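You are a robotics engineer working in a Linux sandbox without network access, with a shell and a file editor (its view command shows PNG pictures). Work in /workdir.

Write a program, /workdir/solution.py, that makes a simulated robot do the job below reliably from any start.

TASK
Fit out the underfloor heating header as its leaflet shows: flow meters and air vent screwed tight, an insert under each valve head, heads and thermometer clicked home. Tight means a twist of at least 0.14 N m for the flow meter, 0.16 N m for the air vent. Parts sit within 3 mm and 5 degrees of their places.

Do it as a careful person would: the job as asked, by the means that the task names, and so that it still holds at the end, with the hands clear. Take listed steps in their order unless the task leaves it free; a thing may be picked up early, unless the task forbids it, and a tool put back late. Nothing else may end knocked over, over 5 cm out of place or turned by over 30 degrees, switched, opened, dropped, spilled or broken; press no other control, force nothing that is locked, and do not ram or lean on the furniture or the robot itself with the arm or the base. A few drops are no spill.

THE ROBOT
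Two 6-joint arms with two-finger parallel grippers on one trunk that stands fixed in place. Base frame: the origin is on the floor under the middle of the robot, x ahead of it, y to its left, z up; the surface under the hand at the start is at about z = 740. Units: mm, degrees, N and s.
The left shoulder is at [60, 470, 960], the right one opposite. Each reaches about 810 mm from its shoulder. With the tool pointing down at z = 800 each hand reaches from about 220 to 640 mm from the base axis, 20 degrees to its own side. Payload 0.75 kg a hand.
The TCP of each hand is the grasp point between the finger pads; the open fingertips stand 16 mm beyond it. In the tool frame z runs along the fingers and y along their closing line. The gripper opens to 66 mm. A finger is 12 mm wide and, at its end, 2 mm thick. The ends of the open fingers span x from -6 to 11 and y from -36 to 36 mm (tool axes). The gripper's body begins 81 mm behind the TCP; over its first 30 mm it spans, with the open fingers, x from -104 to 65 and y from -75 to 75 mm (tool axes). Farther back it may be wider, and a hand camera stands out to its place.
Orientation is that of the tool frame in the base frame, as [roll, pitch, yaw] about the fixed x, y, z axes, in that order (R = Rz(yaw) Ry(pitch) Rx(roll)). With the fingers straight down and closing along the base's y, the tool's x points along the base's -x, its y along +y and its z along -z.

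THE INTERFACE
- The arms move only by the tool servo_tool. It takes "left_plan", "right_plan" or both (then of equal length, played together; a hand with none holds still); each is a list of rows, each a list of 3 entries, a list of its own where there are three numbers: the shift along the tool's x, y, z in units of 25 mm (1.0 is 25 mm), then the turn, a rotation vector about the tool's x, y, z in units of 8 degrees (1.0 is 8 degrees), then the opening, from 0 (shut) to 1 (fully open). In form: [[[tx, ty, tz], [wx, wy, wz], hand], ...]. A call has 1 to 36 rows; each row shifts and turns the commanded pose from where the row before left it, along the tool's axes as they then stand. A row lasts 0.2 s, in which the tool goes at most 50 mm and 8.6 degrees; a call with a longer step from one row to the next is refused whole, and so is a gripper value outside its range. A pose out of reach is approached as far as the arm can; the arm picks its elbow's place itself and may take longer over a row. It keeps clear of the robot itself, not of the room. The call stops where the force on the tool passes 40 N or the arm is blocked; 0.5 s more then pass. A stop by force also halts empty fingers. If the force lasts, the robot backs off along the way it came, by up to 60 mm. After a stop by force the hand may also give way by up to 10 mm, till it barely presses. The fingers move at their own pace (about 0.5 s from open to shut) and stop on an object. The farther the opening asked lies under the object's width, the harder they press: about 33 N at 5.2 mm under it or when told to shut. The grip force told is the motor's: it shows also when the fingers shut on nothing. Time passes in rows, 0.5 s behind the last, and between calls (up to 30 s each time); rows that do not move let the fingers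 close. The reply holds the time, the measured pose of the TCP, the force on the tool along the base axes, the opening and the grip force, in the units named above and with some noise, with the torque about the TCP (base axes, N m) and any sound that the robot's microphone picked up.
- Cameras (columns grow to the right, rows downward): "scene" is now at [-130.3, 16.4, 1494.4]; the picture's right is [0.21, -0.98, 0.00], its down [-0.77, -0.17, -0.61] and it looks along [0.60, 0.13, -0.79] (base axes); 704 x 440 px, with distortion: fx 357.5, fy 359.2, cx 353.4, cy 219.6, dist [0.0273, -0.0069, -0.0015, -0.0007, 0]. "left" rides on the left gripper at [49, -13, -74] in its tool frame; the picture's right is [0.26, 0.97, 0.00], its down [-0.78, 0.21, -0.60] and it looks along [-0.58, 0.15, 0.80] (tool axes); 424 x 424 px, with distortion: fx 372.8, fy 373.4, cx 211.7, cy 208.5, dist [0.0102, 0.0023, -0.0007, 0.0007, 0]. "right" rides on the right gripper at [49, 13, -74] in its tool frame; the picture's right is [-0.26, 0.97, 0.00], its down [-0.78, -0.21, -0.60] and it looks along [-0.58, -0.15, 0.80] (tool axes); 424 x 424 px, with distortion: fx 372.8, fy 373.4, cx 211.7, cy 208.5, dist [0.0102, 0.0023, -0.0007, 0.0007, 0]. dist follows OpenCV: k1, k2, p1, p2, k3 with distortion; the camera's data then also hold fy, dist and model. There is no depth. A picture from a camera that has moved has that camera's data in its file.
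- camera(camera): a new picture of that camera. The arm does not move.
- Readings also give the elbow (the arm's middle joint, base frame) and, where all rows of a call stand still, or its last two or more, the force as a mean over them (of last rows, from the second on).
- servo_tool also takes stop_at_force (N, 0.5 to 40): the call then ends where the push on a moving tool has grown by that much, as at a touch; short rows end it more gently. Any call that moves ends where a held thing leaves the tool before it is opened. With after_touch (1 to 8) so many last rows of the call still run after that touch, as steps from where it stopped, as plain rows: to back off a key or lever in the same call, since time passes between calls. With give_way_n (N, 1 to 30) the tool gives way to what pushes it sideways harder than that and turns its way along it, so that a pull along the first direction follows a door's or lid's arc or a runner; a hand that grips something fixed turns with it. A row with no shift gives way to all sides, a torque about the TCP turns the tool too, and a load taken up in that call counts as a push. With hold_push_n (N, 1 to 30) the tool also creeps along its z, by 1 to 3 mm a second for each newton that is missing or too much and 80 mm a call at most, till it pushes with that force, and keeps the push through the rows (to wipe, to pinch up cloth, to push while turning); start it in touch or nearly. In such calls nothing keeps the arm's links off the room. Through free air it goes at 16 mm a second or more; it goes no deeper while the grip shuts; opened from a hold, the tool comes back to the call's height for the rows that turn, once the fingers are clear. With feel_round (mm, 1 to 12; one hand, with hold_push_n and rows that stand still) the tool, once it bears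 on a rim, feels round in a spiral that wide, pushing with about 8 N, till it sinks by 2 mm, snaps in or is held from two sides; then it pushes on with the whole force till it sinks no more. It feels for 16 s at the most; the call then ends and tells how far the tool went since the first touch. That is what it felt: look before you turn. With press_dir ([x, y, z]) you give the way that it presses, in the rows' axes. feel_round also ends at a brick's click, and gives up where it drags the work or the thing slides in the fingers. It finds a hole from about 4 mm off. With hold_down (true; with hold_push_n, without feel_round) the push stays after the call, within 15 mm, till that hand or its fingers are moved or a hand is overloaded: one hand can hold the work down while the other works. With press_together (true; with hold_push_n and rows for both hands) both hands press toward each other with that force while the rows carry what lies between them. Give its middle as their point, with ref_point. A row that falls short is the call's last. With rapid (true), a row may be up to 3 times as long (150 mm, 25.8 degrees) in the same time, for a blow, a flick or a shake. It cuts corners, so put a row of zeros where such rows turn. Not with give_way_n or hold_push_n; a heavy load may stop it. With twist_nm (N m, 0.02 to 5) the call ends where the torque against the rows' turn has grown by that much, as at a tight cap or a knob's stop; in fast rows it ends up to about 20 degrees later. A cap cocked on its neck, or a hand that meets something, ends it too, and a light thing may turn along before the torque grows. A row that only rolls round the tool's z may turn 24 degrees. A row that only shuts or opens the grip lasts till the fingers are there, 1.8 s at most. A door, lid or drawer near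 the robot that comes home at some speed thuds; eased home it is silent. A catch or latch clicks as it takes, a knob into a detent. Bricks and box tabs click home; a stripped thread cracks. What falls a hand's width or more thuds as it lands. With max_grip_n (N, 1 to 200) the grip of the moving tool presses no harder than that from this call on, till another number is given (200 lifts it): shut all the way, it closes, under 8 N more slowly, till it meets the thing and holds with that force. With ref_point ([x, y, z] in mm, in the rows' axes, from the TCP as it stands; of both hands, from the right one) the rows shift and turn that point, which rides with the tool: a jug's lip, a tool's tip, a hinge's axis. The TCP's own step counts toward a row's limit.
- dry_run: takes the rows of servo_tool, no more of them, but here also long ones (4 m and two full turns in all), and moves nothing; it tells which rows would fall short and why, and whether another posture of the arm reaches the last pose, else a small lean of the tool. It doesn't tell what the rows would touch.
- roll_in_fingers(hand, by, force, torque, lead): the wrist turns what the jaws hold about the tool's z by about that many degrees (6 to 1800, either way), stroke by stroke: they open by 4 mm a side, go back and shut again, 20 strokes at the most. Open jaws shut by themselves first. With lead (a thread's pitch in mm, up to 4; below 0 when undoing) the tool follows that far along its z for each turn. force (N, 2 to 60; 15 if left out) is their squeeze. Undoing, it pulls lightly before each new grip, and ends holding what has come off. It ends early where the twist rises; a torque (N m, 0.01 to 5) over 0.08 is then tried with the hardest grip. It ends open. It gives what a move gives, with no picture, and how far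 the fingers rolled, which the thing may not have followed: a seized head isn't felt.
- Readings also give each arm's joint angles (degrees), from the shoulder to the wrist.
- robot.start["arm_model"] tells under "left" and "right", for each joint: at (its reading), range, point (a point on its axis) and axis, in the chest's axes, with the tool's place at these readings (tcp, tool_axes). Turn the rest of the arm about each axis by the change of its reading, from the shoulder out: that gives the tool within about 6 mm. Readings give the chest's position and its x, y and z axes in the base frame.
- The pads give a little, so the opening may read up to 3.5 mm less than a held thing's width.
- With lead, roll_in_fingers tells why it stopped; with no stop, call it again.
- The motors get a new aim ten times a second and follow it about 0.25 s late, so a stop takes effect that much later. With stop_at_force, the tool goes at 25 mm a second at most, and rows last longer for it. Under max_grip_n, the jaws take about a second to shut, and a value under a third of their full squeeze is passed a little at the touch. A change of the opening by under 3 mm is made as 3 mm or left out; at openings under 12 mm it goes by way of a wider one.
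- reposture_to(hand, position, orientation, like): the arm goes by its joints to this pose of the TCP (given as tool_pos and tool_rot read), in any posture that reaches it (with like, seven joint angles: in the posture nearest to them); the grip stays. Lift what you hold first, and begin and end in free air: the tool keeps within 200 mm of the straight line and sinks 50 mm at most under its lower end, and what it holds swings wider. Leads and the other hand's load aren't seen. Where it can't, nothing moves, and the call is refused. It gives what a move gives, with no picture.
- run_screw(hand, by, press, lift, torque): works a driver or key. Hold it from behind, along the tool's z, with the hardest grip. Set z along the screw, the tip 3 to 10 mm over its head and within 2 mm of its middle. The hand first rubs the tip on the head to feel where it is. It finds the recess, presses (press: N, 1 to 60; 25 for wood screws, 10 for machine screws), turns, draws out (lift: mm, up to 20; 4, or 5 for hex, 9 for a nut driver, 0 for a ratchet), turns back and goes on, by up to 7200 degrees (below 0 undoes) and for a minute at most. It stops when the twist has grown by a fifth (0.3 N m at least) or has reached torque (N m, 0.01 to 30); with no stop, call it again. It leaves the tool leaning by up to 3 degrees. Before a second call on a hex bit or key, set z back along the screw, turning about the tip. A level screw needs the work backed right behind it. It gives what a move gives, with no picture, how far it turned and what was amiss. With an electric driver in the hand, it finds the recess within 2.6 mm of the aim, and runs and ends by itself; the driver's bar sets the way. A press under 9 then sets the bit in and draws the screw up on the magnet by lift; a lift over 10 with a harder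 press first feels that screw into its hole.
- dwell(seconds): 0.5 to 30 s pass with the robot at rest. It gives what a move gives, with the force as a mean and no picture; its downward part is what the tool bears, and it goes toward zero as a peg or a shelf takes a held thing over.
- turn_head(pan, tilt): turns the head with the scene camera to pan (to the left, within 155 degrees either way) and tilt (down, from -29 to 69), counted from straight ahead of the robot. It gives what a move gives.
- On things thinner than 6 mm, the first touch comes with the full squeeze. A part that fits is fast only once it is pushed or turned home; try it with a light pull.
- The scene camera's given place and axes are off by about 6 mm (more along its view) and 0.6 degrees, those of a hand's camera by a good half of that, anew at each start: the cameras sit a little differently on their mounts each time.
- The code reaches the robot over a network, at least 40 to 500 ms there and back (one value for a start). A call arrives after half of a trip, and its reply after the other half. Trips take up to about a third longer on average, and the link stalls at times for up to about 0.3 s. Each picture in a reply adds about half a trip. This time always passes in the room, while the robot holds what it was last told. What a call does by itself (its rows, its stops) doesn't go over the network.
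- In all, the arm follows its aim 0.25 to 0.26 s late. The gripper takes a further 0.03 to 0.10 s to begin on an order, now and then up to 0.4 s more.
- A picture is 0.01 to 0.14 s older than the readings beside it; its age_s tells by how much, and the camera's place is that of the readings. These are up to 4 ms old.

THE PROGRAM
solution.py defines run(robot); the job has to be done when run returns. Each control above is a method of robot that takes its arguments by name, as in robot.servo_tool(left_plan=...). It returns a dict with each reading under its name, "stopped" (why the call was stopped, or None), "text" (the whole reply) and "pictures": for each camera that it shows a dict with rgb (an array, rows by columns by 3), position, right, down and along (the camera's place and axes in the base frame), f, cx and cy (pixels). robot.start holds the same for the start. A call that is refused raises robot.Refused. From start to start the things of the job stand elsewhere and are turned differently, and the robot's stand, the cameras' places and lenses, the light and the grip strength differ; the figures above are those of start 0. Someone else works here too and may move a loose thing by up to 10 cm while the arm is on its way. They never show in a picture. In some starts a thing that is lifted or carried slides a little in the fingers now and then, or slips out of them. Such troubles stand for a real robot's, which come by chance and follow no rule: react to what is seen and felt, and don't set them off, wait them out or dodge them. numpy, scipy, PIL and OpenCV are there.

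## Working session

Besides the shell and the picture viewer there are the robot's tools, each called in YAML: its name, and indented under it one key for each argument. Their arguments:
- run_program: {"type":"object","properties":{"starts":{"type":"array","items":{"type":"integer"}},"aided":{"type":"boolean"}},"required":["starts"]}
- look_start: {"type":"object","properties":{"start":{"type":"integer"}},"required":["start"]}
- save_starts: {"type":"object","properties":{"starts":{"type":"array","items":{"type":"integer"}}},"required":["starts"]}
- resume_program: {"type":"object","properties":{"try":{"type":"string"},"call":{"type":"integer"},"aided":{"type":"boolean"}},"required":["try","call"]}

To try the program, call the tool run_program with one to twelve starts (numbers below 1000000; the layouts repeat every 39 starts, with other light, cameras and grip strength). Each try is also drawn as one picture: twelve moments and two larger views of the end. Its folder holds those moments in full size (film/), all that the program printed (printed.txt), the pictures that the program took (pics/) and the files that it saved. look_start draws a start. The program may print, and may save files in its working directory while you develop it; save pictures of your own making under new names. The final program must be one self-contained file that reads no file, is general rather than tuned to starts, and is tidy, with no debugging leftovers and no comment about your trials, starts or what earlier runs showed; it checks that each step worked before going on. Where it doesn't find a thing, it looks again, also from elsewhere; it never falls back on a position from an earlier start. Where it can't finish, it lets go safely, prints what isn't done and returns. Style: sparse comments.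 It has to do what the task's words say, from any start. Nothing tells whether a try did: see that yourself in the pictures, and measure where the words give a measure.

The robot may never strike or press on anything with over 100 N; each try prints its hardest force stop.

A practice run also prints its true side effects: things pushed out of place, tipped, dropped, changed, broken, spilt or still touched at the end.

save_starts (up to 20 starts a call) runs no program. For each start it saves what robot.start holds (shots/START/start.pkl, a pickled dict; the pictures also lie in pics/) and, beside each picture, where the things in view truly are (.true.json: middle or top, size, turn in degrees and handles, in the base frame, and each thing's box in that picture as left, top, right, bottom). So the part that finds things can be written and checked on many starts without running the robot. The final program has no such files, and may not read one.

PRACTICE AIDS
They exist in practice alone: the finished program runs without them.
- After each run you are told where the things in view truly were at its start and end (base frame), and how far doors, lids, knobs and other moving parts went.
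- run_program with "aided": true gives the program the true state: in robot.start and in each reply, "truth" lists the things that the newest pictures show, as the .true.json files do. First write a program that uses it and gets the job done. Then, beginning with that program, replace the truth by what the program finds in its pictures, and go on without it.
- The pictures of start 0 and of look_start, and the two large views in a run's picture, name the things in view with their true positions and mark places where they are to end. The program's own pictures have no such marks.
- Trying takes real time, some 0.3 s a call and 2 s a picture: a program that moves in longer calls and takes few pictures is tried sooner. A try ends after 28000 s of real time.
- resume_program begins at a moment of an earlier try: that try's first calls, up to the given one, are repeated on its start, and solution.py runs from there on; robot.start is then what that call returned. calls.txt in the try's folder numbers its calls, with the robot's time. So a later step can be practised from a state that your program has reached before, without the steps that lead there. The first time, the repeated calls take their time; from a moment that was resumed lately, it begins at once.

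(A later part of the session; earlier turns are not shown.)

```bash
cd /workdir && cat src/d_sight.py src/e_arm.py
```

```text
# ---------------------------------------------------------------- pictures

# material: typical colour, spread of its brightness, spread of its hue
LOOKS = {
    TABLE: ((72, 88, 106), 0.25, 0.04), BRASS: ((150, 112, 40), 0.45, 0.10), BORE: ((80, 48, 10), 0.45, 0.15),
    STEEL: ((150, 145, 138), 0.45, 0.06), RED: ((165, 45, 42), 0.30, 0.12), BLUE: ((48, 80, 145), 0.30, 0.10),
    WOOD: ((140, 108, 72), 0.35, 0.05), WHITE: ((185, 183, 178), 0.20, 0.03), GREY: ((90, 92, 94), 0.25, 0.04),
    BLACK: ((30, 30, 31), 0.40, 0.06), GLASS: ((135, 140, 143), 0.25, 0.06), PAPER: ((170, 163, 152), 0.30, 0.08),
    HAND: ((30, 28, 26), 0.45, 0.06), MAT: ((75, 105, 75), 0.25, 0.04), OTHER: ((100, 100, 100), 0.60, 0.30),
}
COLOUR, SHADE, TINT = (np.array([LOOKS[m][k] for m in sorted(LOOKS)], float) for k in range(3))


def contrasts():
    """For each two materials, the mix of R, G and B that tells them apart best."""
    spread = (SHADE ** 2)[:, None, None] * COLOUR[:, :, None] * COLOUR[:, None]
    spread += ((TINT * norm(COLOUR, axis=1)) ** 2)[:, None, None] * np.eye(3)
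    return unit(np.linalg.solve(spread[:, None] + spread[None], (COLOUR[None] - COLOUR[:, None])[..., None])[..., 0])


CONTRAST = contrasts()


def camera_pose(picture):
    axes = np.array([picture["right"], picture["down"], picture["along"]]).T
    return pose(Rotation.from_matrix(axes).as_matrix(), picture["position"])


class View:
    """A picture with the camera's pose and what hides parts of it."""

    def __init__(self, picture, T, cover=()):
        self.T, self.cover = T, list(cover)
        self.f, self.c = np.array([picture["f"], picture["fy"]]), np.array([picture["cx"], picture["cy"]])
        self.dist = picture["dist"]
        self.rgb = cv2.GaussianBlur(picture["rgb"].astype(np.float32), (0, 0), 0.6)
        self.size = np.array(self.rgb.shape[1::-1])

    @property
    def eye(self):
        return self.T[:3, 3]

    def moved(self, T, cover):
        view = copy.copy(self)
        view.T, view.cover = T, list(cover)
        return view

    def bend(self, n):
        k1, k2, p1, p2, _ = self.dist
        x, y = n[..., 0], n[..., 1]
        r = np.minimum(x * x + y * y, 2.0)
        s = 1 + k1 * r + k2 * r * r
        return np.stack([x * s + 2 * p1 * x * y + p2 * (r + 2 * x * x), y * s + p1 * (r + 2 * y * y) + 2 * p2 * x * y], -1)

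    def pixels(self, X):
        return self.bend(X[..., :2] / np.maximum(X[..., 2:], 1.0)) * self.f + self.c

    def project(self, P):
        return self.pixels((P - self.eye) @ self.T[:3, :3])

    def rays(self, uv):
        n = goal = (uv - self.c) / self.f
        for _ in range(3):
            n = n + goal - self.bend(n)
        return unit(np.concatenate([n, np.ones(n.shape[:-1] + (1,))], -1)) @ self.T[:3, :3].T

    def inside(self, uv, rim=0):
        return np.all((uv >= rim) & (uv <= self.size - 1 - rim), -1)

    def cast(self, bodies, uv):
        return cast(list(bodies) + self.cover, self.eye, self.rays(uv))


def sample(image, uv):
    flat = uv.reshape(-1, 2).astype(np.float32)
    grid = np.resize(flat, (len(flat) // 1024 + 1, 1024, 2))
    out = cv2.remap(image, grid, None, cv2.INTER_LINEAR, borderMode=cv2.BORDER_REPLICATE)
    return out.reshape((-1,) + image.shape[2:])[:len(flat)].reshape(uv.shape[:-1] + image.shape[2:])


class Outline:
    """Points on the edges of a body that a view should show."""

    def __init__(self, view, body, others=(), spacing=4.0):
        eye = apply(inv(body.T), view.eye)
        parts = [p.edges(eye, spacing * max(norm(eye - p.middle), 40) / view.f[0]) for p in body.pieces]
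        P, D = (np.vstack(x) for x in zip(*parts))
        W = apply(body.T, P)
        uv = view.project(W)
        i = np.flatnonzero(view.inside(uv, 4))
        bodies = [body, *others]
        i = i[cast(bodies + view.cover, view.eye, unit(W[i] - view.eye))[0] > norm(W[i] - view.eye, axis=1) - 0.4]
        n = unit(view.project(W[i] + 0.1 * D[i] @ body.T[:3, :3].T) - uv[i])[:, ::-1] * [1, -1]
        _, stuff, face, owner = (x.reshape(2, -1) for x in view.cast(bodies, np.vstack([uv[i] - n, uv[i] + n])))
        keep = (face[0] != face[1]) & (owner == 0).any(0) & (owner < len(bodies)).all(0) & (stuff != HAND).any(0)
        self.index = i[keep]
        self.view, self.P, self.uv, self.n, self.stuff = view, P[self.index], uv[self.index], n[keep], stuff[:, keep]
        self.plain = (self.stuff[0] == self.stuff[1]) | (self.stuff == OTHER).any(0)
        self.mix = np.where(self.plain[:, None], unit(np.ones(3)), CONTRAST[self.stuff[0], self.stuff[1]])

    def search(self, reach):
        """Keeps the strongest steps in colour across each point."""
        s = np.arange(-reach - 1.5, reach + 1.6, 0.5)
        line = self.uv[:, None] + s[:, None] * self.n[:, None]
        side = 1.3 * (self.n[:, ::-1] * [1, -1])[:, None]
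        rgb = sum(sample(self.view.rgb, line + k * side) for k in (-1, 0, 1)) / 3
        value = np.einsum("nsc,nc->ns", rgb, self.mix)
        step = (value[:, 4:] - value[:, :-4] + value[:, 3:-1] - value[:, 1:-3]) / 3
        step = np.where(self.plain[:, None], np.abs(step), step)
        a, b, c = step[:, :-2], step[:, 1:-1], step[:, 2:]
        strength = np.where((b > a) & (b >= c), b / (rgb[:, 3:-3].mean(-1) + 25), 0)
        place = s[3:-3] + 0.25 * (a - c) / np.minimum(a + c - 2 * b, -1e-6) * (strength > 0)
        best = np.argsort(-strength, 1)[:, :5]
        self.place = np.take_along_axis(place, best, 1)
        strength = np.maximum(np.take_along_axis(strength, best, 1), 0)
        self.strength = strength ** 2 / (strength ** 2 + 0.045 ** 2) * np.where(self.plain, 0.4, 1.0)[:, None]
        self.strength *= np.sqrt(strength / np.maximum(strength[:, :1], 1e-6))
        return self

    def offsets(self, X):
        """How far the points lie along their normals, given in the camera's frame."""
        return np.sum((self.view.pixels(X) - self.uv) * self.n, -1)

    def pull(self, at, width):
        """For points at these offsets: the way to the likeliest edge, and its weight."""
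        gap = self.place - at[:, None]
        weight = self.strength / (1 + (gap / width) ** 2) ** 2
        k = weight.argmax(1)[:, None]
        return np.take_along_axis(gap, k, 1)[:, 0], np.take_along_axis(weight, k, 1)[:, 0]


def fit(body, views, others=(), spread=(20, 20, 20, 8, 8, 8), passes=((10, 6), (5, 3), (3, 1.5)), pivot=None, near=None):
    """Moves the body onto its edges in the views. It may leave `near` by about `spread`, in the pivot's axes.

    Returns how well the edges agree (0 to 1) and the information about the pose."""
    near = body.T if near is None else near
    pivot = near if pivot is None else pivot
    rest, stiff = inv(pivot) @ near, 1 / np.square(spread, dtype=float)
    x, agreement, H = twist_of(inv(pivot) @ body.T @ inv(rest)), 0.0, np.zeros((6, 6))
    for reach, width in passes:
        lines = [o.search(reach) for o in (Outline(v, body, others) for v in views) if len(o.P) > 8]
        if not lines:
            return 0.0, H
        steps = [pivot @ twist(x + e) @ rest for e in 0.01 * np.eye(6)]
        slopes = [np.array([o.offsets(apply(inv(o.view.T) @ T, o.P)) for T in steps]).T / 0.01 for o in lines]
        A, dx = np.vstack(slopes), np.zeros(6)
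        for narrow in np.linspace(1, 0.6, 8):
            gap, w = (np.concatenate(z) for z in zip(*(o.pull(J @ dx, width * narrow) for o, J in zip(lines, slopes))))
            H = A.T @ (A * w[:, None]) / (2 + width * width)
            dx += np.linalg.solve(H + np.diag(stiff), A.T @ (w * gap) / (2 + width * width) - stiff * (x + dx))
        x = x + dx
        body.T = pivot @ twist(x) @ rest
        agreement = w.sum() / sum(np.where(o.plain, 0.4, 1.0).sum() for o in lines)
    return agreement, H


def likeliest(view, body, poses, others=(), blur=2.5, keep=4):
    """The few poses, among many with a similar look, whose edges best suit the blurred picture."""
    line = Outline(view, body, others, 2 * blur)
    pick = np.random.default_rng(0).permutation(np.flatnonzero(~line.plain | line.plain.all()))[:350]
    soft = cv2.GaussianBlur(view.rgb, (0, 0), blur)
    slope = np.dstack([g / (soft.mean(-1, keepdims=True) + 25) for g in np.gradient(soft, axis=(1, 0))]) * blur
    mix = (line.n[pick, :, None] * line.mix[pick, None]).reshape(-1, 6).astype(np.float32)
    scores = []
    for some in np.array_split(poses, len(poses) // 1000 + 1):
        uv = view.pixels(apply(inv(view.T) @ some, line.P[pick]))
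        at = np.clip(np.round(uv).astype(int), 0, view.size - 1)
        step = np.einsum("knc,nc->kn", slope[at[..., 1], at[..., 0]], mix)
        scores.append((np.tanh(np.where(line.plain[pick], np.abs(step), step) / 0.08) * view.inside(uv)).sum(1))
    scores, found = np.concatenate(scores), []
    marks = view.pixels(apply(inv(view.T) @ poses, line.P[pick[:6]]))
    for _ in range(keep if len(pick) else 0):
        k = scores.argmax()
        found.append(poses[k])
        scores[norm(marks - marks[k], axis=-1).max(-1) < 5 * blur] = -np.inf
    return found


def acquire(view, body, poses, others=(), blur=2.5, **limits):
    """Fits the body from the likeliest of these poses and keeps the best fit."""
    best = (0.0, np.zeros((6, 6)), body.T)
    for T in likeliest(view, body, poses, others, blur):
        body.T = T
        result = fit(body, [view], others, passes=((int(4 * blur), 3 * blur), (6, 4), (4, 2.5), (3, 1.5)), **limits)
        best = max(best, (*result, body.T), key=lambda r: r[0])
    body.T = best[2]
    return best[:2]
# ---------------------------------------------------------------- the arms

OPEN = 66.0
PER_ROW = np.array([3.0, 2.5, 3.0, 5.0, 4.0, 6.0])
REVERSAL = np.array([0.03, 0.08, 0.06, 0.2, 0.1, 0.2])
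FLIP_COST = np.array([0.4, 2.0, 0.7, 0.3, 0.5, 0.1])


def lattice(corners, step):
    """Points on the faces of a six-sided block; its corners are given in the order of itertools.product."""
    c = np.reshape(corners, (2, 2, 2, 3)).astype(float)
    counts = [int(np.ceil(norm(np.diff(c, axis=k), axis=-1).max() / step)) + 1 for k in range(3)]
    f = grid(*(np.linspace(0, 1, n) for n in counts))
    f = f[np.isin(f, (0, 1)).any(1)]
    w = np.stack([1 - f, f], -1)
    return np.einsum("ni,nj,nk,ijkc->nc", w[:, 0], w[:, 1], w[:, 2], c)


@functools.lru_cache(None)
def hull(opening, side):
    """Points on the hand, and the room that each of them needs."""
    def block(xs, ys, zs, step=20):
        return lattice(list(itertools.product(xs, ys, zs)), step)

    def prism(corners, ys, step):
        return lattice([(x, y, z) for x, z in corners for y in ys], step)

    tip = lattice(fingers(opening, -14)[0].corners, 6.5)
    root = fingers(opening)[0].corners[4:]
    finger = np.vstack([lattice(np.vstack([fingers(opening, -20)[0].corners[4:], root]), 13),
                        block((-27, 27), opening / 2 + np.array([4, 27]), (-62, -42), 18)])
    body = np.vstack([block((-28, 24), (-75, 75), (-100, -70), 26), block((-38, 38), (-36, 36), (-235, -130), 36),
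                      prism([(46, -76), (56, -68), (53, -89), (63, -79)], -15 * side + np.array([-11, 11]), 12),
                      prism([(-58, -117), (-98, -99), (-67, -138), (-109, -119)], (-23, 23), 23)])
    parts = [(tip, 0.0), (tip * [1, -1, 1], 0.0), (finger, 2.0), (finger * [1, -1, 1], 2.0), (body, 4.0)]
    return np.vstack([p for p, _ in parts]), np.concatenate([np.full(len(p), m) for p, m in parts])


class Slack:
    """Learns how far friction and weight leave each joint behind its command, for either way of moving.

    The last term is the drift of the command since it was last known."""

    def __init__(self):
        self.x = np.array([[0, 0, 0.13, 0, 0], [0, -1.6, 0.5, 0.75, 0], [-0.3, 0, 0.1, 0.3, 0],
                           [0, -0.3, 0.2, 0, 0], [0.05, -0.45, 0.22, 0, 0], [0, 0, 0.15, 0, 0]])
        self.P = np.tile(np.diag(np.square([0.1, 0.2, 0.08, 0.15, 0.1])), (6, 1, 1))

    @staticmethod
    def terms(load, way):
        return np.stack([np.ones_like(load), load, way, way * np.abs(load), np.ones_like(load)], -1)

    def lag(self, load, way):
        return np.sum(self.terms(load, way) * self.x, -1)

    def doubt(self, amount):
        self.P[:, 4, 4] += np.square(amount)

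    def reset(self, amount):
        self.x[:, 4] = self.P[:, 4] = self.P[:, :, 4] = 0
        self.doubt(amount)

    def learn(self, load, way, lag, noise):
        a = self.terms(load, way)
        Pa = np.einsum("jkl,jl->jk", self.P, a)
        miss = lag - self.lag(load, way)
        spread = np.maximum(np.sum(a * Pa, 1), np.square(miss / 2))
        Pa[:, 4] += spread - np.sum(a * Pa, 1)
        self.P[:, 4, 4] += spread - np.einsum("jk,jkl,jl->j", a, self.P, a)
        gain = Pa / (spread + noise ** 2)[:, None]
        self.x += gain * miss[:, None]
        self.P -= gain[:, :, None] * Pa[:, None]


class Arm:
    """Poses and joint angles are the true ones: the readings plus the calibrated offsets."""

    def __init__(self, robot, name):
        self.robot, self.name, self.side = robot, name, 1 if name == "left" else -1
        self.chain = Chain(robot.start["arm_model"][name], robot.start["chest position"])
        self.offset, self.slack, self.way = np.zeros(6), Slack(), np.zeros(6)
        self.take(robot.start)
        self.command, self.synced, self.goal = self.read, False, self.q
        self.given_mount = self.mount = inv(self.read) @ camera_pose(robot.start["pictures"][name])
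        self.first_view = View(robot.start["pictures"][name], self.mount)
        self.opening, self.force, self.heard = OPEN, 200, ""

    def take(self, reply):
        self.reply = reply
        turned = Rotation.from_euler("xyz", reply[self.name + "_tool_rot"], degrees=True).as_matrix()
        self.read = pose(turned, reply[self.name + "_tool_pos"])
        self.width = reply[self.name + "_grip_width"]
        rough = np.array(reply[self.name + "_joint angles"])[JOINTS]
        fine = self.chain.inverse(self.read)
        self.angles = fine if np.all(np.abs(fine - rough) < 2) else rough

    @property
    def q(self):
        return self.angles + self.offset

    @property
    def T(self):
        return self.chain.forward(self.q)

    def solve(self, T):
        return self.chain.inverse(T)

    def ease(self, q):
        """Degrees to the nearest joint limit, stretched elbow or straight wrist."""
        q = q - self.offset
        low, high = np.maximum(self.chain.limits[:, 0] + 4, [-110, -60, 24, -170, 12, -170]), self.chain.limits[:, 1] - 5
        return np.nan_to_num(np.minimum(q - low, high - q).min(-1), nan=-99.0)

    def look(self):
        picture = self.robot.camera(camera=self.name)["pictures"][self.name]
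        angles = self.chain.inverse(camera_pose(picture) @ inv(self.given_mount))
        if 0.03 < np.abs(angles - self.angles).max() < 5:
            dbg('moved since reply', angles - self.angles)
            self.angles = angles
        T = self.T
        return View(picture, T @ self.mount, [Body(fingers(self.width, -62, 0.5), T)])

    def send(self, aims, **options):
        """Plays commanded poses, one a row. Returns whether they were all played."""
        rows, last = [], self.command
        for aim in aims:
            x = twist_of(inv(last) @ aim)
            n = int(max(norm(x[:3]) / 48, norm(x[3:]) / 8.4)) + 1
            for T in blend(last, aim, np.arange(1, n + 1) / n):
                x, last = twist_of(inv(last) @ T), T
                rows.append([(x[:3] / 25).tolist(), (x[3:] / 8).tolist(), self.opening / OPEN])
        for k in range(0, len(rows), 36):
            self.take(self.robot.servo_tool(**{self.name + "_plan": rows[k:k + 36]}, max_grip_n=self.force, **options))
            self.heard += self.reply["text"]
            if self.reply["stopped"]:
                self.command, self.synced, self.way, self.goal = self.read, False, np.zeros(6), self.q
                self.slack.reset(1.0)
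                return False
        self.command = last
        return True

    def sync(self):
        """Makes the command known again; in free air only."""
        if not self.synced or np.abs(self.slack.x[:, 4] * [2, 1, 1, 0.4, 1, 0.4]).max() > 0.6:
            self.slack.reset(0.1)
            T = self.chain.forward(self.angles + self.slack.lag(self.chain.load(self.q), np.zeros(6)))
            rot = Rotation.from_matrix(T[:3, :3]).as_euler("xyz", degrees=True)
            self.take(self.robot.reposture_to(hand=self.name, position=T[:3, 3].tolist(), orientation=rot.tolist(),
                                              like=self.reply[self.name + "_joint angles"]))
            self.command, self.synced, self.way = T, True, np.zeros(6)

    def play(self, Q, free=True, extra=0.0, rest=0, **options):
        """Follows joint angles, one set a row, with the command led by the joints' slack.

        In touch (not `free`) the path goes on from the last one's end, wherever the hand has got to."""
        Q, before = np.vstack([self.q if free else self.goal, Q]), self.angles
        ways, way, turned = [], self.way, Q[0]
        for q in Q[1:]:
            moves = (np.abs(q - turned) > REVERSAL) | ((q - turned) * way > 0)
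            way, turned = np.where(moves, np.sign(q - turned), way), np.where(moves, q, turned)
            ways.append(way)
        ways = np.array(ways[:1] + ways)
        aims = Q - self.offset + self.slack.lag(self.chain.load(Q), ways) + extra
        moved = np.abs(np.diff(Q, axis=0)).sum(0)
        if free and self.synced:
            aims = np.where(moved < 0.01, np.nan_to_num(self.chain.inverse(self.command) - aims[-1]) + aims, aims)
        aims = np.vstack([aims[int(np.array_equal(ways[0], self.way)):]] + [aims[-1]] * rest)
        done = self.send(self.chain.forward(aims), **options)
        if done:
            self.goal, self.way = Q[-1], way
            if free:
                self.slack.doubt(0.1 + 0.015 * np.sqrt(moved.max()))
                slid = (moved > 0.01) & (((self.angles - before) * way > 0.05) | (moved > 1) | ((Q[-1] - self.q) * way > 0.05))
                self.slack.learn(self.chain.load(self.q), way, aims[-1] - self.angles, np.where(slid, 0.05, 99.0))
        return done

    def joint_line(self, a, b, pace=1.0):
        n = int(np.abs((b - a) / PER_ROW).max() / pace) + 1
        return a + np.arange(1, n + 1)[:, None] / n * (b - a)

    def move(self, T, step=6.0, free=True, **options):
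        """Goes straight to a pose, `step` mm a row."""
        start = self.T if free else self.chain.forward(self.goal)
        x = twist_of(inv(start) @ T)
        n = int(max(norm(x[:3]), 3 * norm(x[3:])) / step) + 1
        Q = self.solve(blend(start, T, np.arange(1, n + 1) / n))
        if self.ease(Q).min() < -9:
            raise Trouble("a straight move leaves the arm's reach")
        return self.play(Q, free, **options)

    def error(self, T):
        return np.r_[T[:3, 3] - self.T[:3, 3], turn_of(T[:3, :3] @ self.T[:3, :3].T)]

    def nudge(self, T, point, weight):
        """A small correction of a point of the tool, in which as few joints as possible reverse."""
        arm, e, J = self.T[:3, :3] @ point, self.error(T), self.chain.jacobian(self.q)
        e[:3] += np.cross(np.radians(e[3:]), arm)
        J[:3] += np.cross(np.radians(J[3:].T), arm).T
        A, b, way = np.vstack([J * weight[:, None], 0.15 * np.eye(6)]), np.r_[e * weight, np.zeros(6)], np.where(self.way < 0, -1, 1)
        options = []
        for flips in [(), *itertools.combinations((0, 2, 3, 4, 5), 1), *itertools.combinations((0, 2, 3, 4, 5), 2)]:
            sign = np.where(np.isin(range(6), flips), -way, way)
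            step, miss = nnls(A * sign, b)
            options.append((miss ** 2 + sum(FLIP_COST[j] ** 2 for j in flips), tuple(step * sign)))
        return self.play([self.q + min(options)[1]])

    def home(self):
        return self.solve(pose(np.diag([-1.0, 1, -1]), [300, 400 * self.side, 1020]))

    def hand(self, opening, force=200):
        self.opening, self.force = float(np.clip(opening, 0, OPEN)), force
        self.send([self.command])

    def room(self, T, bodies, opening=None, load=None, cap=30.0):
        """The least room round the hand, and round points that it carries, at each pose."""
        points, need = hull(round(self.width if opening is None else opening), self.side)
        if load is not None:
            points, need = np.vstack([points, load]), np.r_[need, np.zeros(len(load))]
        poses = T.reshape(-1, 4, 4)
        chunks = np.array_split(poses, len(poses) // 300 + 1)
        return np.concatenate([(gaps(apply(c, points), bodies, cap + 7) - need).min(-1) for c in chunks]).reshape(T.shape[:-2])

    def travel(self, q, bodies, load=None, pace=1.0):
        """Goes by the joints, with the shoulder raised on the way as far as obstacles ask."""
        self.sync()
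        lift, best = np.array([0, 1.0, 0, 0, 0, 0]), None
        ends = self.room(self.chain.forward(np.array([self.q, q])), bodies, load=load)
        for a, b in sorted(itertools.product((0, 5, 11, 20, 32), repeat=2), key=sum):
            stops = [self.q, self.q - a * lift, q - b * lift, q]
            Q = np.vstack([self.joint_line(u, v, pace) for u, v in zip(stops, stops[1:]) if norm(u - v) > 1e-6] or [q[None]])
            T = self.chain.forward(Q)
            way = np.cumsum(norm(np.diff(T[:, :3, 3], axis=0, prepend=self.T[None, :3, 3]), axis=1))
            need = np.minimum(25, np.minimum(ends[0] - 2 + way / 6, ends[1] - 2 + (way[-1] - way) / 6))
            spare = (self.room(T, bodies, load=load) - need).min()
            if best is None or spare > best[0]:
                best = spare, Q
            if spare >= 0:
                break
        if best[0] < -20:
            raise Trouble("no free way for the arm")
        if not self.play(best[1], rest=1):
            raise Trouble("the arm was stopped on its way: %s" % self.reply["stopped"])
```

```bash
cd /workdir && cat src/f_calib.py src/g_find.py
```

```text
# ---------------------------------------------------------------- calibration

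def hand_poses(rng, n, tilts):
    """Random orientations of the tool, tilted from straight down by so many degrees."""
    lean = turn(heading(rng.uniform(0, 360, n)) * rng.uniform(*tilts, n)[:, None])
    return lean @ about(EZ, rng.uniform(0, 360, n)) @ np.diag([-1.0, 1, -1])


def viewpoints(arm, rng, target, distances, tilts, n=1500):
    """Reachable poses that put the target into the free part of the hand camera's picture."""
    R = hand_poses(rng, n, tilts)
    ray = unit(np.c_[rng.uniform(-0.1, 0.1, n), rng.uniform(-0.22, 0.02, n), np.ones(n)])
    seen = apply(arm.mount, ray * rng.uniform(*distances, n)[:, None])
    T = pose(R, target - (R @ seen[..., None])[..., 0])
    q = arm.solve(T)
    ok = (arm.ease(q) > 6) & (np.abs(q[:, 3]) < 110) & (np.abs(q[:, 5]) < 150)
    return T[ok], q[ok]


def tour(start, postures):
    """The postures in an order with little travel."""
    order, left = [start], list(postures)
    while left:
        order.append(left.pop(int(np.argmin([np.abs((q - order[-1]) / PER_ROW).max() for q in left]))))
    return order[1:]


class Calibration:
    """Finds the header's pose, the joints' offsets and the cameras' mounts from views of the header and the fingers."""

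    SPREAD = np.r_[25, 25, 4, 2, np.tile(np.r_[[2.5] * 6, 3, 3, 5, 0.4, 0.4, 0.4], 2)]

    def __init__(self, arms, header):
        self.arms, self.header, self.guess = arms, header, header.T[:3, 3] * [1, 1, 0] + TOP * EZ
        self.x, self.sights, self.tips = np.zeros(28), [[] for _ in arms], [None for _ in arms]

    @staticmethod
    def whiten(information, floor):
        spread = np.linalg.inv(information + 1e-4 * np.eye(6)) + np.diag(np.square(floor))
        return np.linalg.cholesky(np.linalg.inv(spread)).T

    def unpack(self, x):
        own = x[4:].reshape(2, 12)
        mounts = [arm.given_mount @ twist(p[6:]) for arm, p in zip(self.arms, own)]
        return pose(about(EZ, x[3]), self.guess + x[:3]), own[:, :6], mounts

    def misfit(self, x):
        header, offsets, mounts = self.unpack(x)
        out = [x / self.SPREAD]
        for arm, offset, mount, sights, tips in zip(self.arms, offsets, mounts, self.sights, self.tips):
            if tips:
                out.append(tips[1] @ twist_of(inv(mount) @ tips[0]))
            if sights:
                angles, seen, weight = map(np.array, zip(*sights))
                E = inv(arm.chain.forward(angles + offset) @ mount) @ header @ seen
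                out.append((weight @ np.c_[E[:, :3, 3], turn_of(E[:, :3, :3])][..., None]).ravel())
        return np.concatenate(out)

    def solve(self):
        self.x = least_squares(self.misfit, self.x, loss="soft_l1", f_scale=1.5, x_scale=self.SPREAD).x
        self.header.T, offsets, mounts = self.unpack(self.x)
        for arm, offset, mount in zip(self.arms, offsets, mounts):
            arm.offset, arm.mount = offset, mount

    def see_fingers(self, arm, views):
        hand, backdrop = Body(fingers(arm.width, -55)), [Body([box(PAPER, (-900, 900), (-900, 900), (200, 210))])]
        views = [view.moved(arm.given_mount, ()) for view in views]
        limits = dict(spread=(3, 3, 5, 0.4, 0.4, 0.4), pivot=arm.given_mount, near=np.eye(4))
        shifts = grid(span(9, 0.75), span(9, 0.75), span(12, 2)) @ arm.given_mount[:3, :3].T
        acquire(views[0], hand, pose(None, shifts), backdrop, **limits)
        agreement, information = fit(hand, views, backdrop, passes=((4, 2.5), (3, 1.5)), **limits)
        if agreement > 0.3:
            floor = [0.25, 0.25, 0.4, 0.15, 0.15, 0.15]
            self.tips[self.arms.index(arm)] = inv(hand.T) @ arm.given_mount, self.whiten(information / len(views), floor)
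            self.solve()
        return agreement

    def see_header(self, arm, view, others, doubt):
        """Adds a view in which the header may be off by `doubt` degrees."""
        body = Body(HEADER, self.header.T)
        if doubt > 1:
            turns = grid(span(doubt, 0.6), span(doubt, 0.6), span(min(doubt, 6), 2))
            poses = view.T @ pose(turn(turns)) @ inv(view.T) @ body.T
            agreement, information = acquire(view, body, poses, others, spread=(40, 40, 40, 8, 8, 8), pivot=view.T)
        else:
            agreement, information = fit(body, [view], others, (3, 3, 3, 1, 1, 1), ((6, 4), (4, 2.5), (3, 1.5)), view.T)
        if agreement > 0.24:
            sight = arm.angles, inv(body.T) @ view.T, self.whiten(information, [0.2, 0.2, 0.2, 0.06, 0.06, 0.06])
            self.sights[self.arms.index(arm)].append(sight)
            self.solve()
        return agreement

    def best_views(self, arm, rng, bodies, count):
        """Postures that tell most about the offsets."""
        middle = apply(self.header.T, np.array([-10, 30.0 * arm.side, 55]))
        T, q = viewpoints(arm, rng, middle, (190, 300), (0, 65), 2500)
        eyes = (T @ arm.mount)[:, :3, 3]
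        ok = (arm.room(T, bodies, OPEN, cap=60) > 45) & (unit(eyes - middle)[:, 2] > 0.45)
        q = q[ok]
        camera = arm.chain.forward(q) @ arm.mount
        moved = [arm.chain.forward(q + e) @ arm.mount for e in np.eye(6)] + [camera @ twist(e) for e in np.eye(6)]
        moved += [shifted(camera, e) for e in np.eye(3)]
        E = inv(camera) @ np.array(moved)
        A = np.concatenate([E[..., :3, 3] / 0.6, turn_of(E[..., :3, :3].reshape(-1, 3, 3)).reshape(15, -1, 3) / 0.12], -1)
        gains, known, chosen = np.einsum("ank,bnk->nab", A, A), np.diag(1 / np.square([2.5] * 6 + [0.3] * 6 + [20, 20, 3])), []
        for _ in range(min(count, len(q))):
            k = np.linalg.slogdet(known + gains)[1].argmax()
            known, gains[k] = known + gains[k], 0
            chosen.append(q[k])
        return tour(arm.q, chosen)
# ---------------------------------------------------------------- finding loose things

# material: log brightness, warmth and purpleness as against the table, and their spreads
TONES = {
    TABLE: (-0.1, 0.03, 0.0, 0.28, 0.07, 0.035), BRASS: (-0.2, 1.25, -0.55, 0.4, 0.33, 0.18),
    BORE: (-1.2, 2.1, -0.8, 0.5, 0.6, 0.35), STEEL: (0.2, 0.39, -0.03, 0.48, 0.2, 0.08),
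    RED: (-0.25, 1.4, 0.92, 0.35, 0.3, 0.25), BLUE: (-0.27, -0.6, 0.14, 0.36, 0.27, 0.09),
    WOOD: (0.05, 0.82, -0.16, 0.45, 0.1, 0.05), WHITE: (0.72, 0.29, -0.01, 0.27, 0.08, 0.035),
    GREY: (0.0, 0.29, -0.01, 0.33, 0.09, 0.04), BLACK: (-0.8, 0.28, 0.0, 0.5, 0.14, 0.06),
    GLASS: (0.33, 0.28, 0.01, 0.22, 0.1, 0.06), PAPER: (0.6, 0.33, -0.02, 0.45, 0.12, 0.06),
    HAND: (-0.8, 0.35, -0.01, 0.4, 0.12, 0.05), MAT: (-0.1, 0.29, -0.39, 0.28, 0.08, 0.05),
    OTHER: (0.0, 0.5, 0.0, 0.9, 0.7, 0.45),
}
TONE = np.array([TONES[m] for m in sorted(TONES)], np.float32)
TONE_AXES = np.array([[1 / 3, 1, 1], [1 / 3, 0, -2], [1 / 3, -1, 1]], np.float32)
TABLE_TONE = np.array([4.5, -0.19, -0.02], np.float32)


class Evidence:
    """How much better each material explains a view's colours than the things known to be there, from -1 to 1."""

    def __init__(self, view, bodies):
        self.view, shape = view, tuple((view.size[::-1] + 1) // 2)
        uv = 2.0 * grid(range(shape[0]), range(shape[1]))[:, ::-1]
        depth, stuff, _, _ = (x.reshape(shape) for x in view.cast(bodies, uv))
        self.depth = cv2.erode(np.where(stuff == OTHER, 0, depth).astype(np.float32), np.ones((3, 3)))
        tone = np.log(view.rgb[::2, ::2] + 4) @ TONE_AXES - TABLE_TONE
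        for reach in (0.3, 0.15):
            table = (stuff == TABLE) & np.all(np.abs(tone) < [3 * reach, reach, 0.1], -1)
            if table.sum() > 300:
                tone -= np.median(tone[table], 0)
        likely = -3.5 * np.log1p(np.square((tone[:, :, None] - TONE[:, :3]) / TONE[:, 3:]).sum(-1) / 4)
        likely -= np.log(TONE[:, 3:]).sum(1)
        known = np.dstack([cv2.dilate((stuff == m).astype(np.uint8), np.ones((3, 3))) > 0 for m in range(len(TONE))])
        known[..., BRASS] |= known[..., STEEL] | known[..., BORE]
        known[..., [TABLE, MAT]] = True
        usual = np.maximum(np.where(known, likely, -99).max(-1), likely[..., OTHER] - 1)
        self.gain = np.tanh((likely - np.maximum(usual, likely[..., WOOD])[..., None]) / 3)
        self.gain[..., WOOD] = np.tanh((likely[..., WOOD] - np.maximum(usual, likely[..., BRASS])) / 3)
        self.gain[..., TABLE] = -self.gain[..., [BRASS, RED, BLUE, WHITE, GLASS, BLACK]].max(-1)

    def at(self, P, stuff):
        """The gain at these points, and how much it counts."""
        X = (P - self.view.eye) @ self.view.T[:3, :3]
        uv, distance = self.view.pixels(X), norm(X, axis=-1)
        u, v = np.moveaxis(np.clip(np.round(uv / 2), 0, np.array(self.depth.shape[::-1]) - 1).astype(int), -1, 0)
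        shown = self.view.inside(uv) & (X[..., 2] > 20) & (distance < self.depth[v, u] + 6)
        return self.gain[v, u, stuff], shown * np.minimum(self.view.f[0] / distance, 1.5) ** 2

    def sees(self, P, rim=0):
        X = (P - self.view.eye) @ self.view.T[:3, :3]
        return self.view.inside(self.view.pixels(X), -rim) & (X[..., 2] > 20)


def fused(proofs, P, stuff):
    gain, weight = np.moveaxis([proof.at(P, stuff) for proof in proofs], 1, 0)
    return (gain * weight).sum(0) / (weight.sum(0) + 0.02)


def likeness(kind, poses, proofs, stuff=None):
    """How well the colours suit a part (or that material) at each pose, from -1 to 1, and how much of it is seen."""
    middles, axes = apply(poses, kind.middle[None])[:, 0], poses[:, :3, 2]
    total, seen, best = np.zeros((3, len(poses)))
    for proof in proofs:
        i = np.flatnonzero(proof.sees(middles, 90))
        to = unit(proof.view.eye - middles[i])
        y = unit(np.cross(axes[i], to))
        k = np.round(angle(axes[i], to) / 10).astype(int)
        P = middles[i, None] + kind.sides[0][k] @ np.stack([np.cross(y, axes[i]), y, axes[i]], 1)
        gain, weight = proof.at(P, kind.sides[1][k] if stuff is None else stuff)
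        total[i] += (gain * weight).mean(1)
        seen[i] += weight.mean(1)
        best[i] = np.maximum(best[i], (weight > 0).mean(1))
    return np.array([total / (seen + 0.02), best])


def refit(part, proofs, others, doubt=4.0, rise=2.5, lean=6.0):
    """Fits a part that is off by about `doubt` mm in the best views of it, and rates the result."""
    ring = part.middle + 12 * heading(np.arange(0, 360, 60))
    views = [p.view for p in sorted(proofs, key=lambda p: -p.at(ring, 0)[1].sum())[:3] if p.sees(part.middle, 20)]
    part.quality = 0.0
    if views:
        scale = min(v.f[0] / norm(v.eye - part.middle) for v in views)
        passes = [(r, r * 0.6) for r in (18, 10, 6) if r < 2.5 * doubt * scale] + [(4, 2.2), (3, 1.5)]
        agreement = fit(part, views, others, (doubt, doubt, rise, lean, lean, 2 * lean), passes, pose(None, part.middle))[0]
        like, shown = likeness(part.kind, part.T[None], proofs)[:, 0]
        part.quality = (like + 1.5 * min(agreement, 0.65)) / 2 * min(shown / 0.65, 1)
    return part


def candidates(kind, proofs, spots, others, count):
    """The likeliest parts of a kind that lie on these spots."""
    colours = np.argsort(-np.bincount(kind.sides[1].ravel()))[:1 + (kind is THERMOMETER)]
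    poses, found = [], []
    for tilt in kind.rests:
        height = apply(kind.resting(tilt), kind.middle)
        seeds = spots[np.max([fused(proofs, spots + height, m) for m in colours], 0) > 0.15]
        yaws = np.arange(0, 360 if tilt % 180 else 1, 15.0)
        poses.append(kind.resting(tilt, yaws[:, None], seeds[None]).reshape(-1, 4, 4))
    poses = np.concatenate(poses)
    like, shown = np.concatenate([likeness(kind, p, proofs) for p in np.array_split(poses, len(poses) // 4000 + 1)], 1)
    scores, middles = like * np.minimum(shown / 0.65, 1), apply(poses, kind.middle[None])[:, 0]
    while len(found) < count and scores.max(initial=0) > 0.25:
        here = norm(middles - middles[scores.argmax()], axis=1) < 0.8 * kind.width
        tried, local = [], np.where(here, scores, -1)
        while local.max() > 0.7 * scores.max() and len(tried) < 4:
            T = poses[local.argmax()]
            local[angle(poses[:, :3, 2], T[:3, 2]) < 35] = -1
            tried.append(refit(Part(kind, T), proofs, others))
        found.append(max(tried, key=lambda part: part.quality))
        scores[here] = -1
    return found


def overlap(a, b):
    core = apply(a.T, np.linspace(0.2, 0.8, 5)[:, None] * a.kind.length * EZ)
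    return gaps(core, [b]).min() < 2


def find_parts(proofs, spots, others):
    """All parts on these spots; where two claim the same place, the better and larger one wins."""
    found, parts = [p for kind in KINDS for p in candidates(kind, proofs, spots, others, len(kind.places) + 3)], []
    for part in sorted(found, key=lambda p: -p.quality * p.kind.sides[2].max() ** 0.3):
        if part.quality > 0.5 and not any(overlap(part, p) or overlap(p, part) for p in parts):
            parts.append(part)
    return parts


def read_dial(part, proofs):
    """Turns a thermometer's x axis to its blue triangle. Returns whether that was seen."""
    P = grid(span(18, 0.5), span(18, 0.5), [part.kind.length])
    P = P[norm(P[:, :2], axis=1) < 18]
    above = [p for p in proofs if angle(p.view.eye - part.middle, part.axis) < 72]
    blue = P[fused(above, apply(part.T, P), BLUE) > 0.3] if above else []
    if len(blue) < 40:
        return False
    blue = blue[norm(blue - np.median(blue, 0), axis=1) < 8]
    part.T = part.T @ pose(about(EZ, bearing(blue.mean(0))))
    return True


def find_blocks(proofs, frame, others):
    """The wooden blocks on the table."""
    xs, ys = np.arange(-250, 260, 3.0), span(470, 3.0)
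    P = apply(frame, grid(xs, ys, [20]))
    mask = (fused(proofs, P, WOOD) > 0.2) & (gaps(P - 12 * EZ, others[:2]) > 2)
    mask = cv2.morphologyEx(mask.reshape(len(xs), -1).astype(np.uint8), cv2.MORPH_OPEN, np.ones((5, 5)))
    count, labels = cv2.connectedComponents(mask)
    found = [(0.25, None)] * len(BLOCKS)
    for label in range(1, count):
        cells = np.argwhere(labels == label)
        (x, y), size, yaw = cv2.minAreaRect((3.0 * cells + [xs[0], ys[0]]).astype(np.float32))
        for k, pieces in enumerate(BLOCKS):
            full = np.ptp(pieces[0].corners, axis=0)[:2]
            if 0.4 < 9 * len(cells) / full.prod() < 1.4:
                block = Body(pieces, frame @ pose(about(EZ, yaw + 90 * (size[0] > size[1])), [x, y, 0]))
                views = [p.view for p in proofs if p.sees(block.T[:3, 3], 30)]
                agreement = fit(block, views, others, (10, 10, 1, 0.3, 0.3, 8), ((16, 10), (8, 5), (5, 3), (3, 1.5)))[0]
                found[k] = max(found[k], (agreement, block), key=lambda f: f[0])
    return [block for _, block in found if block]
```

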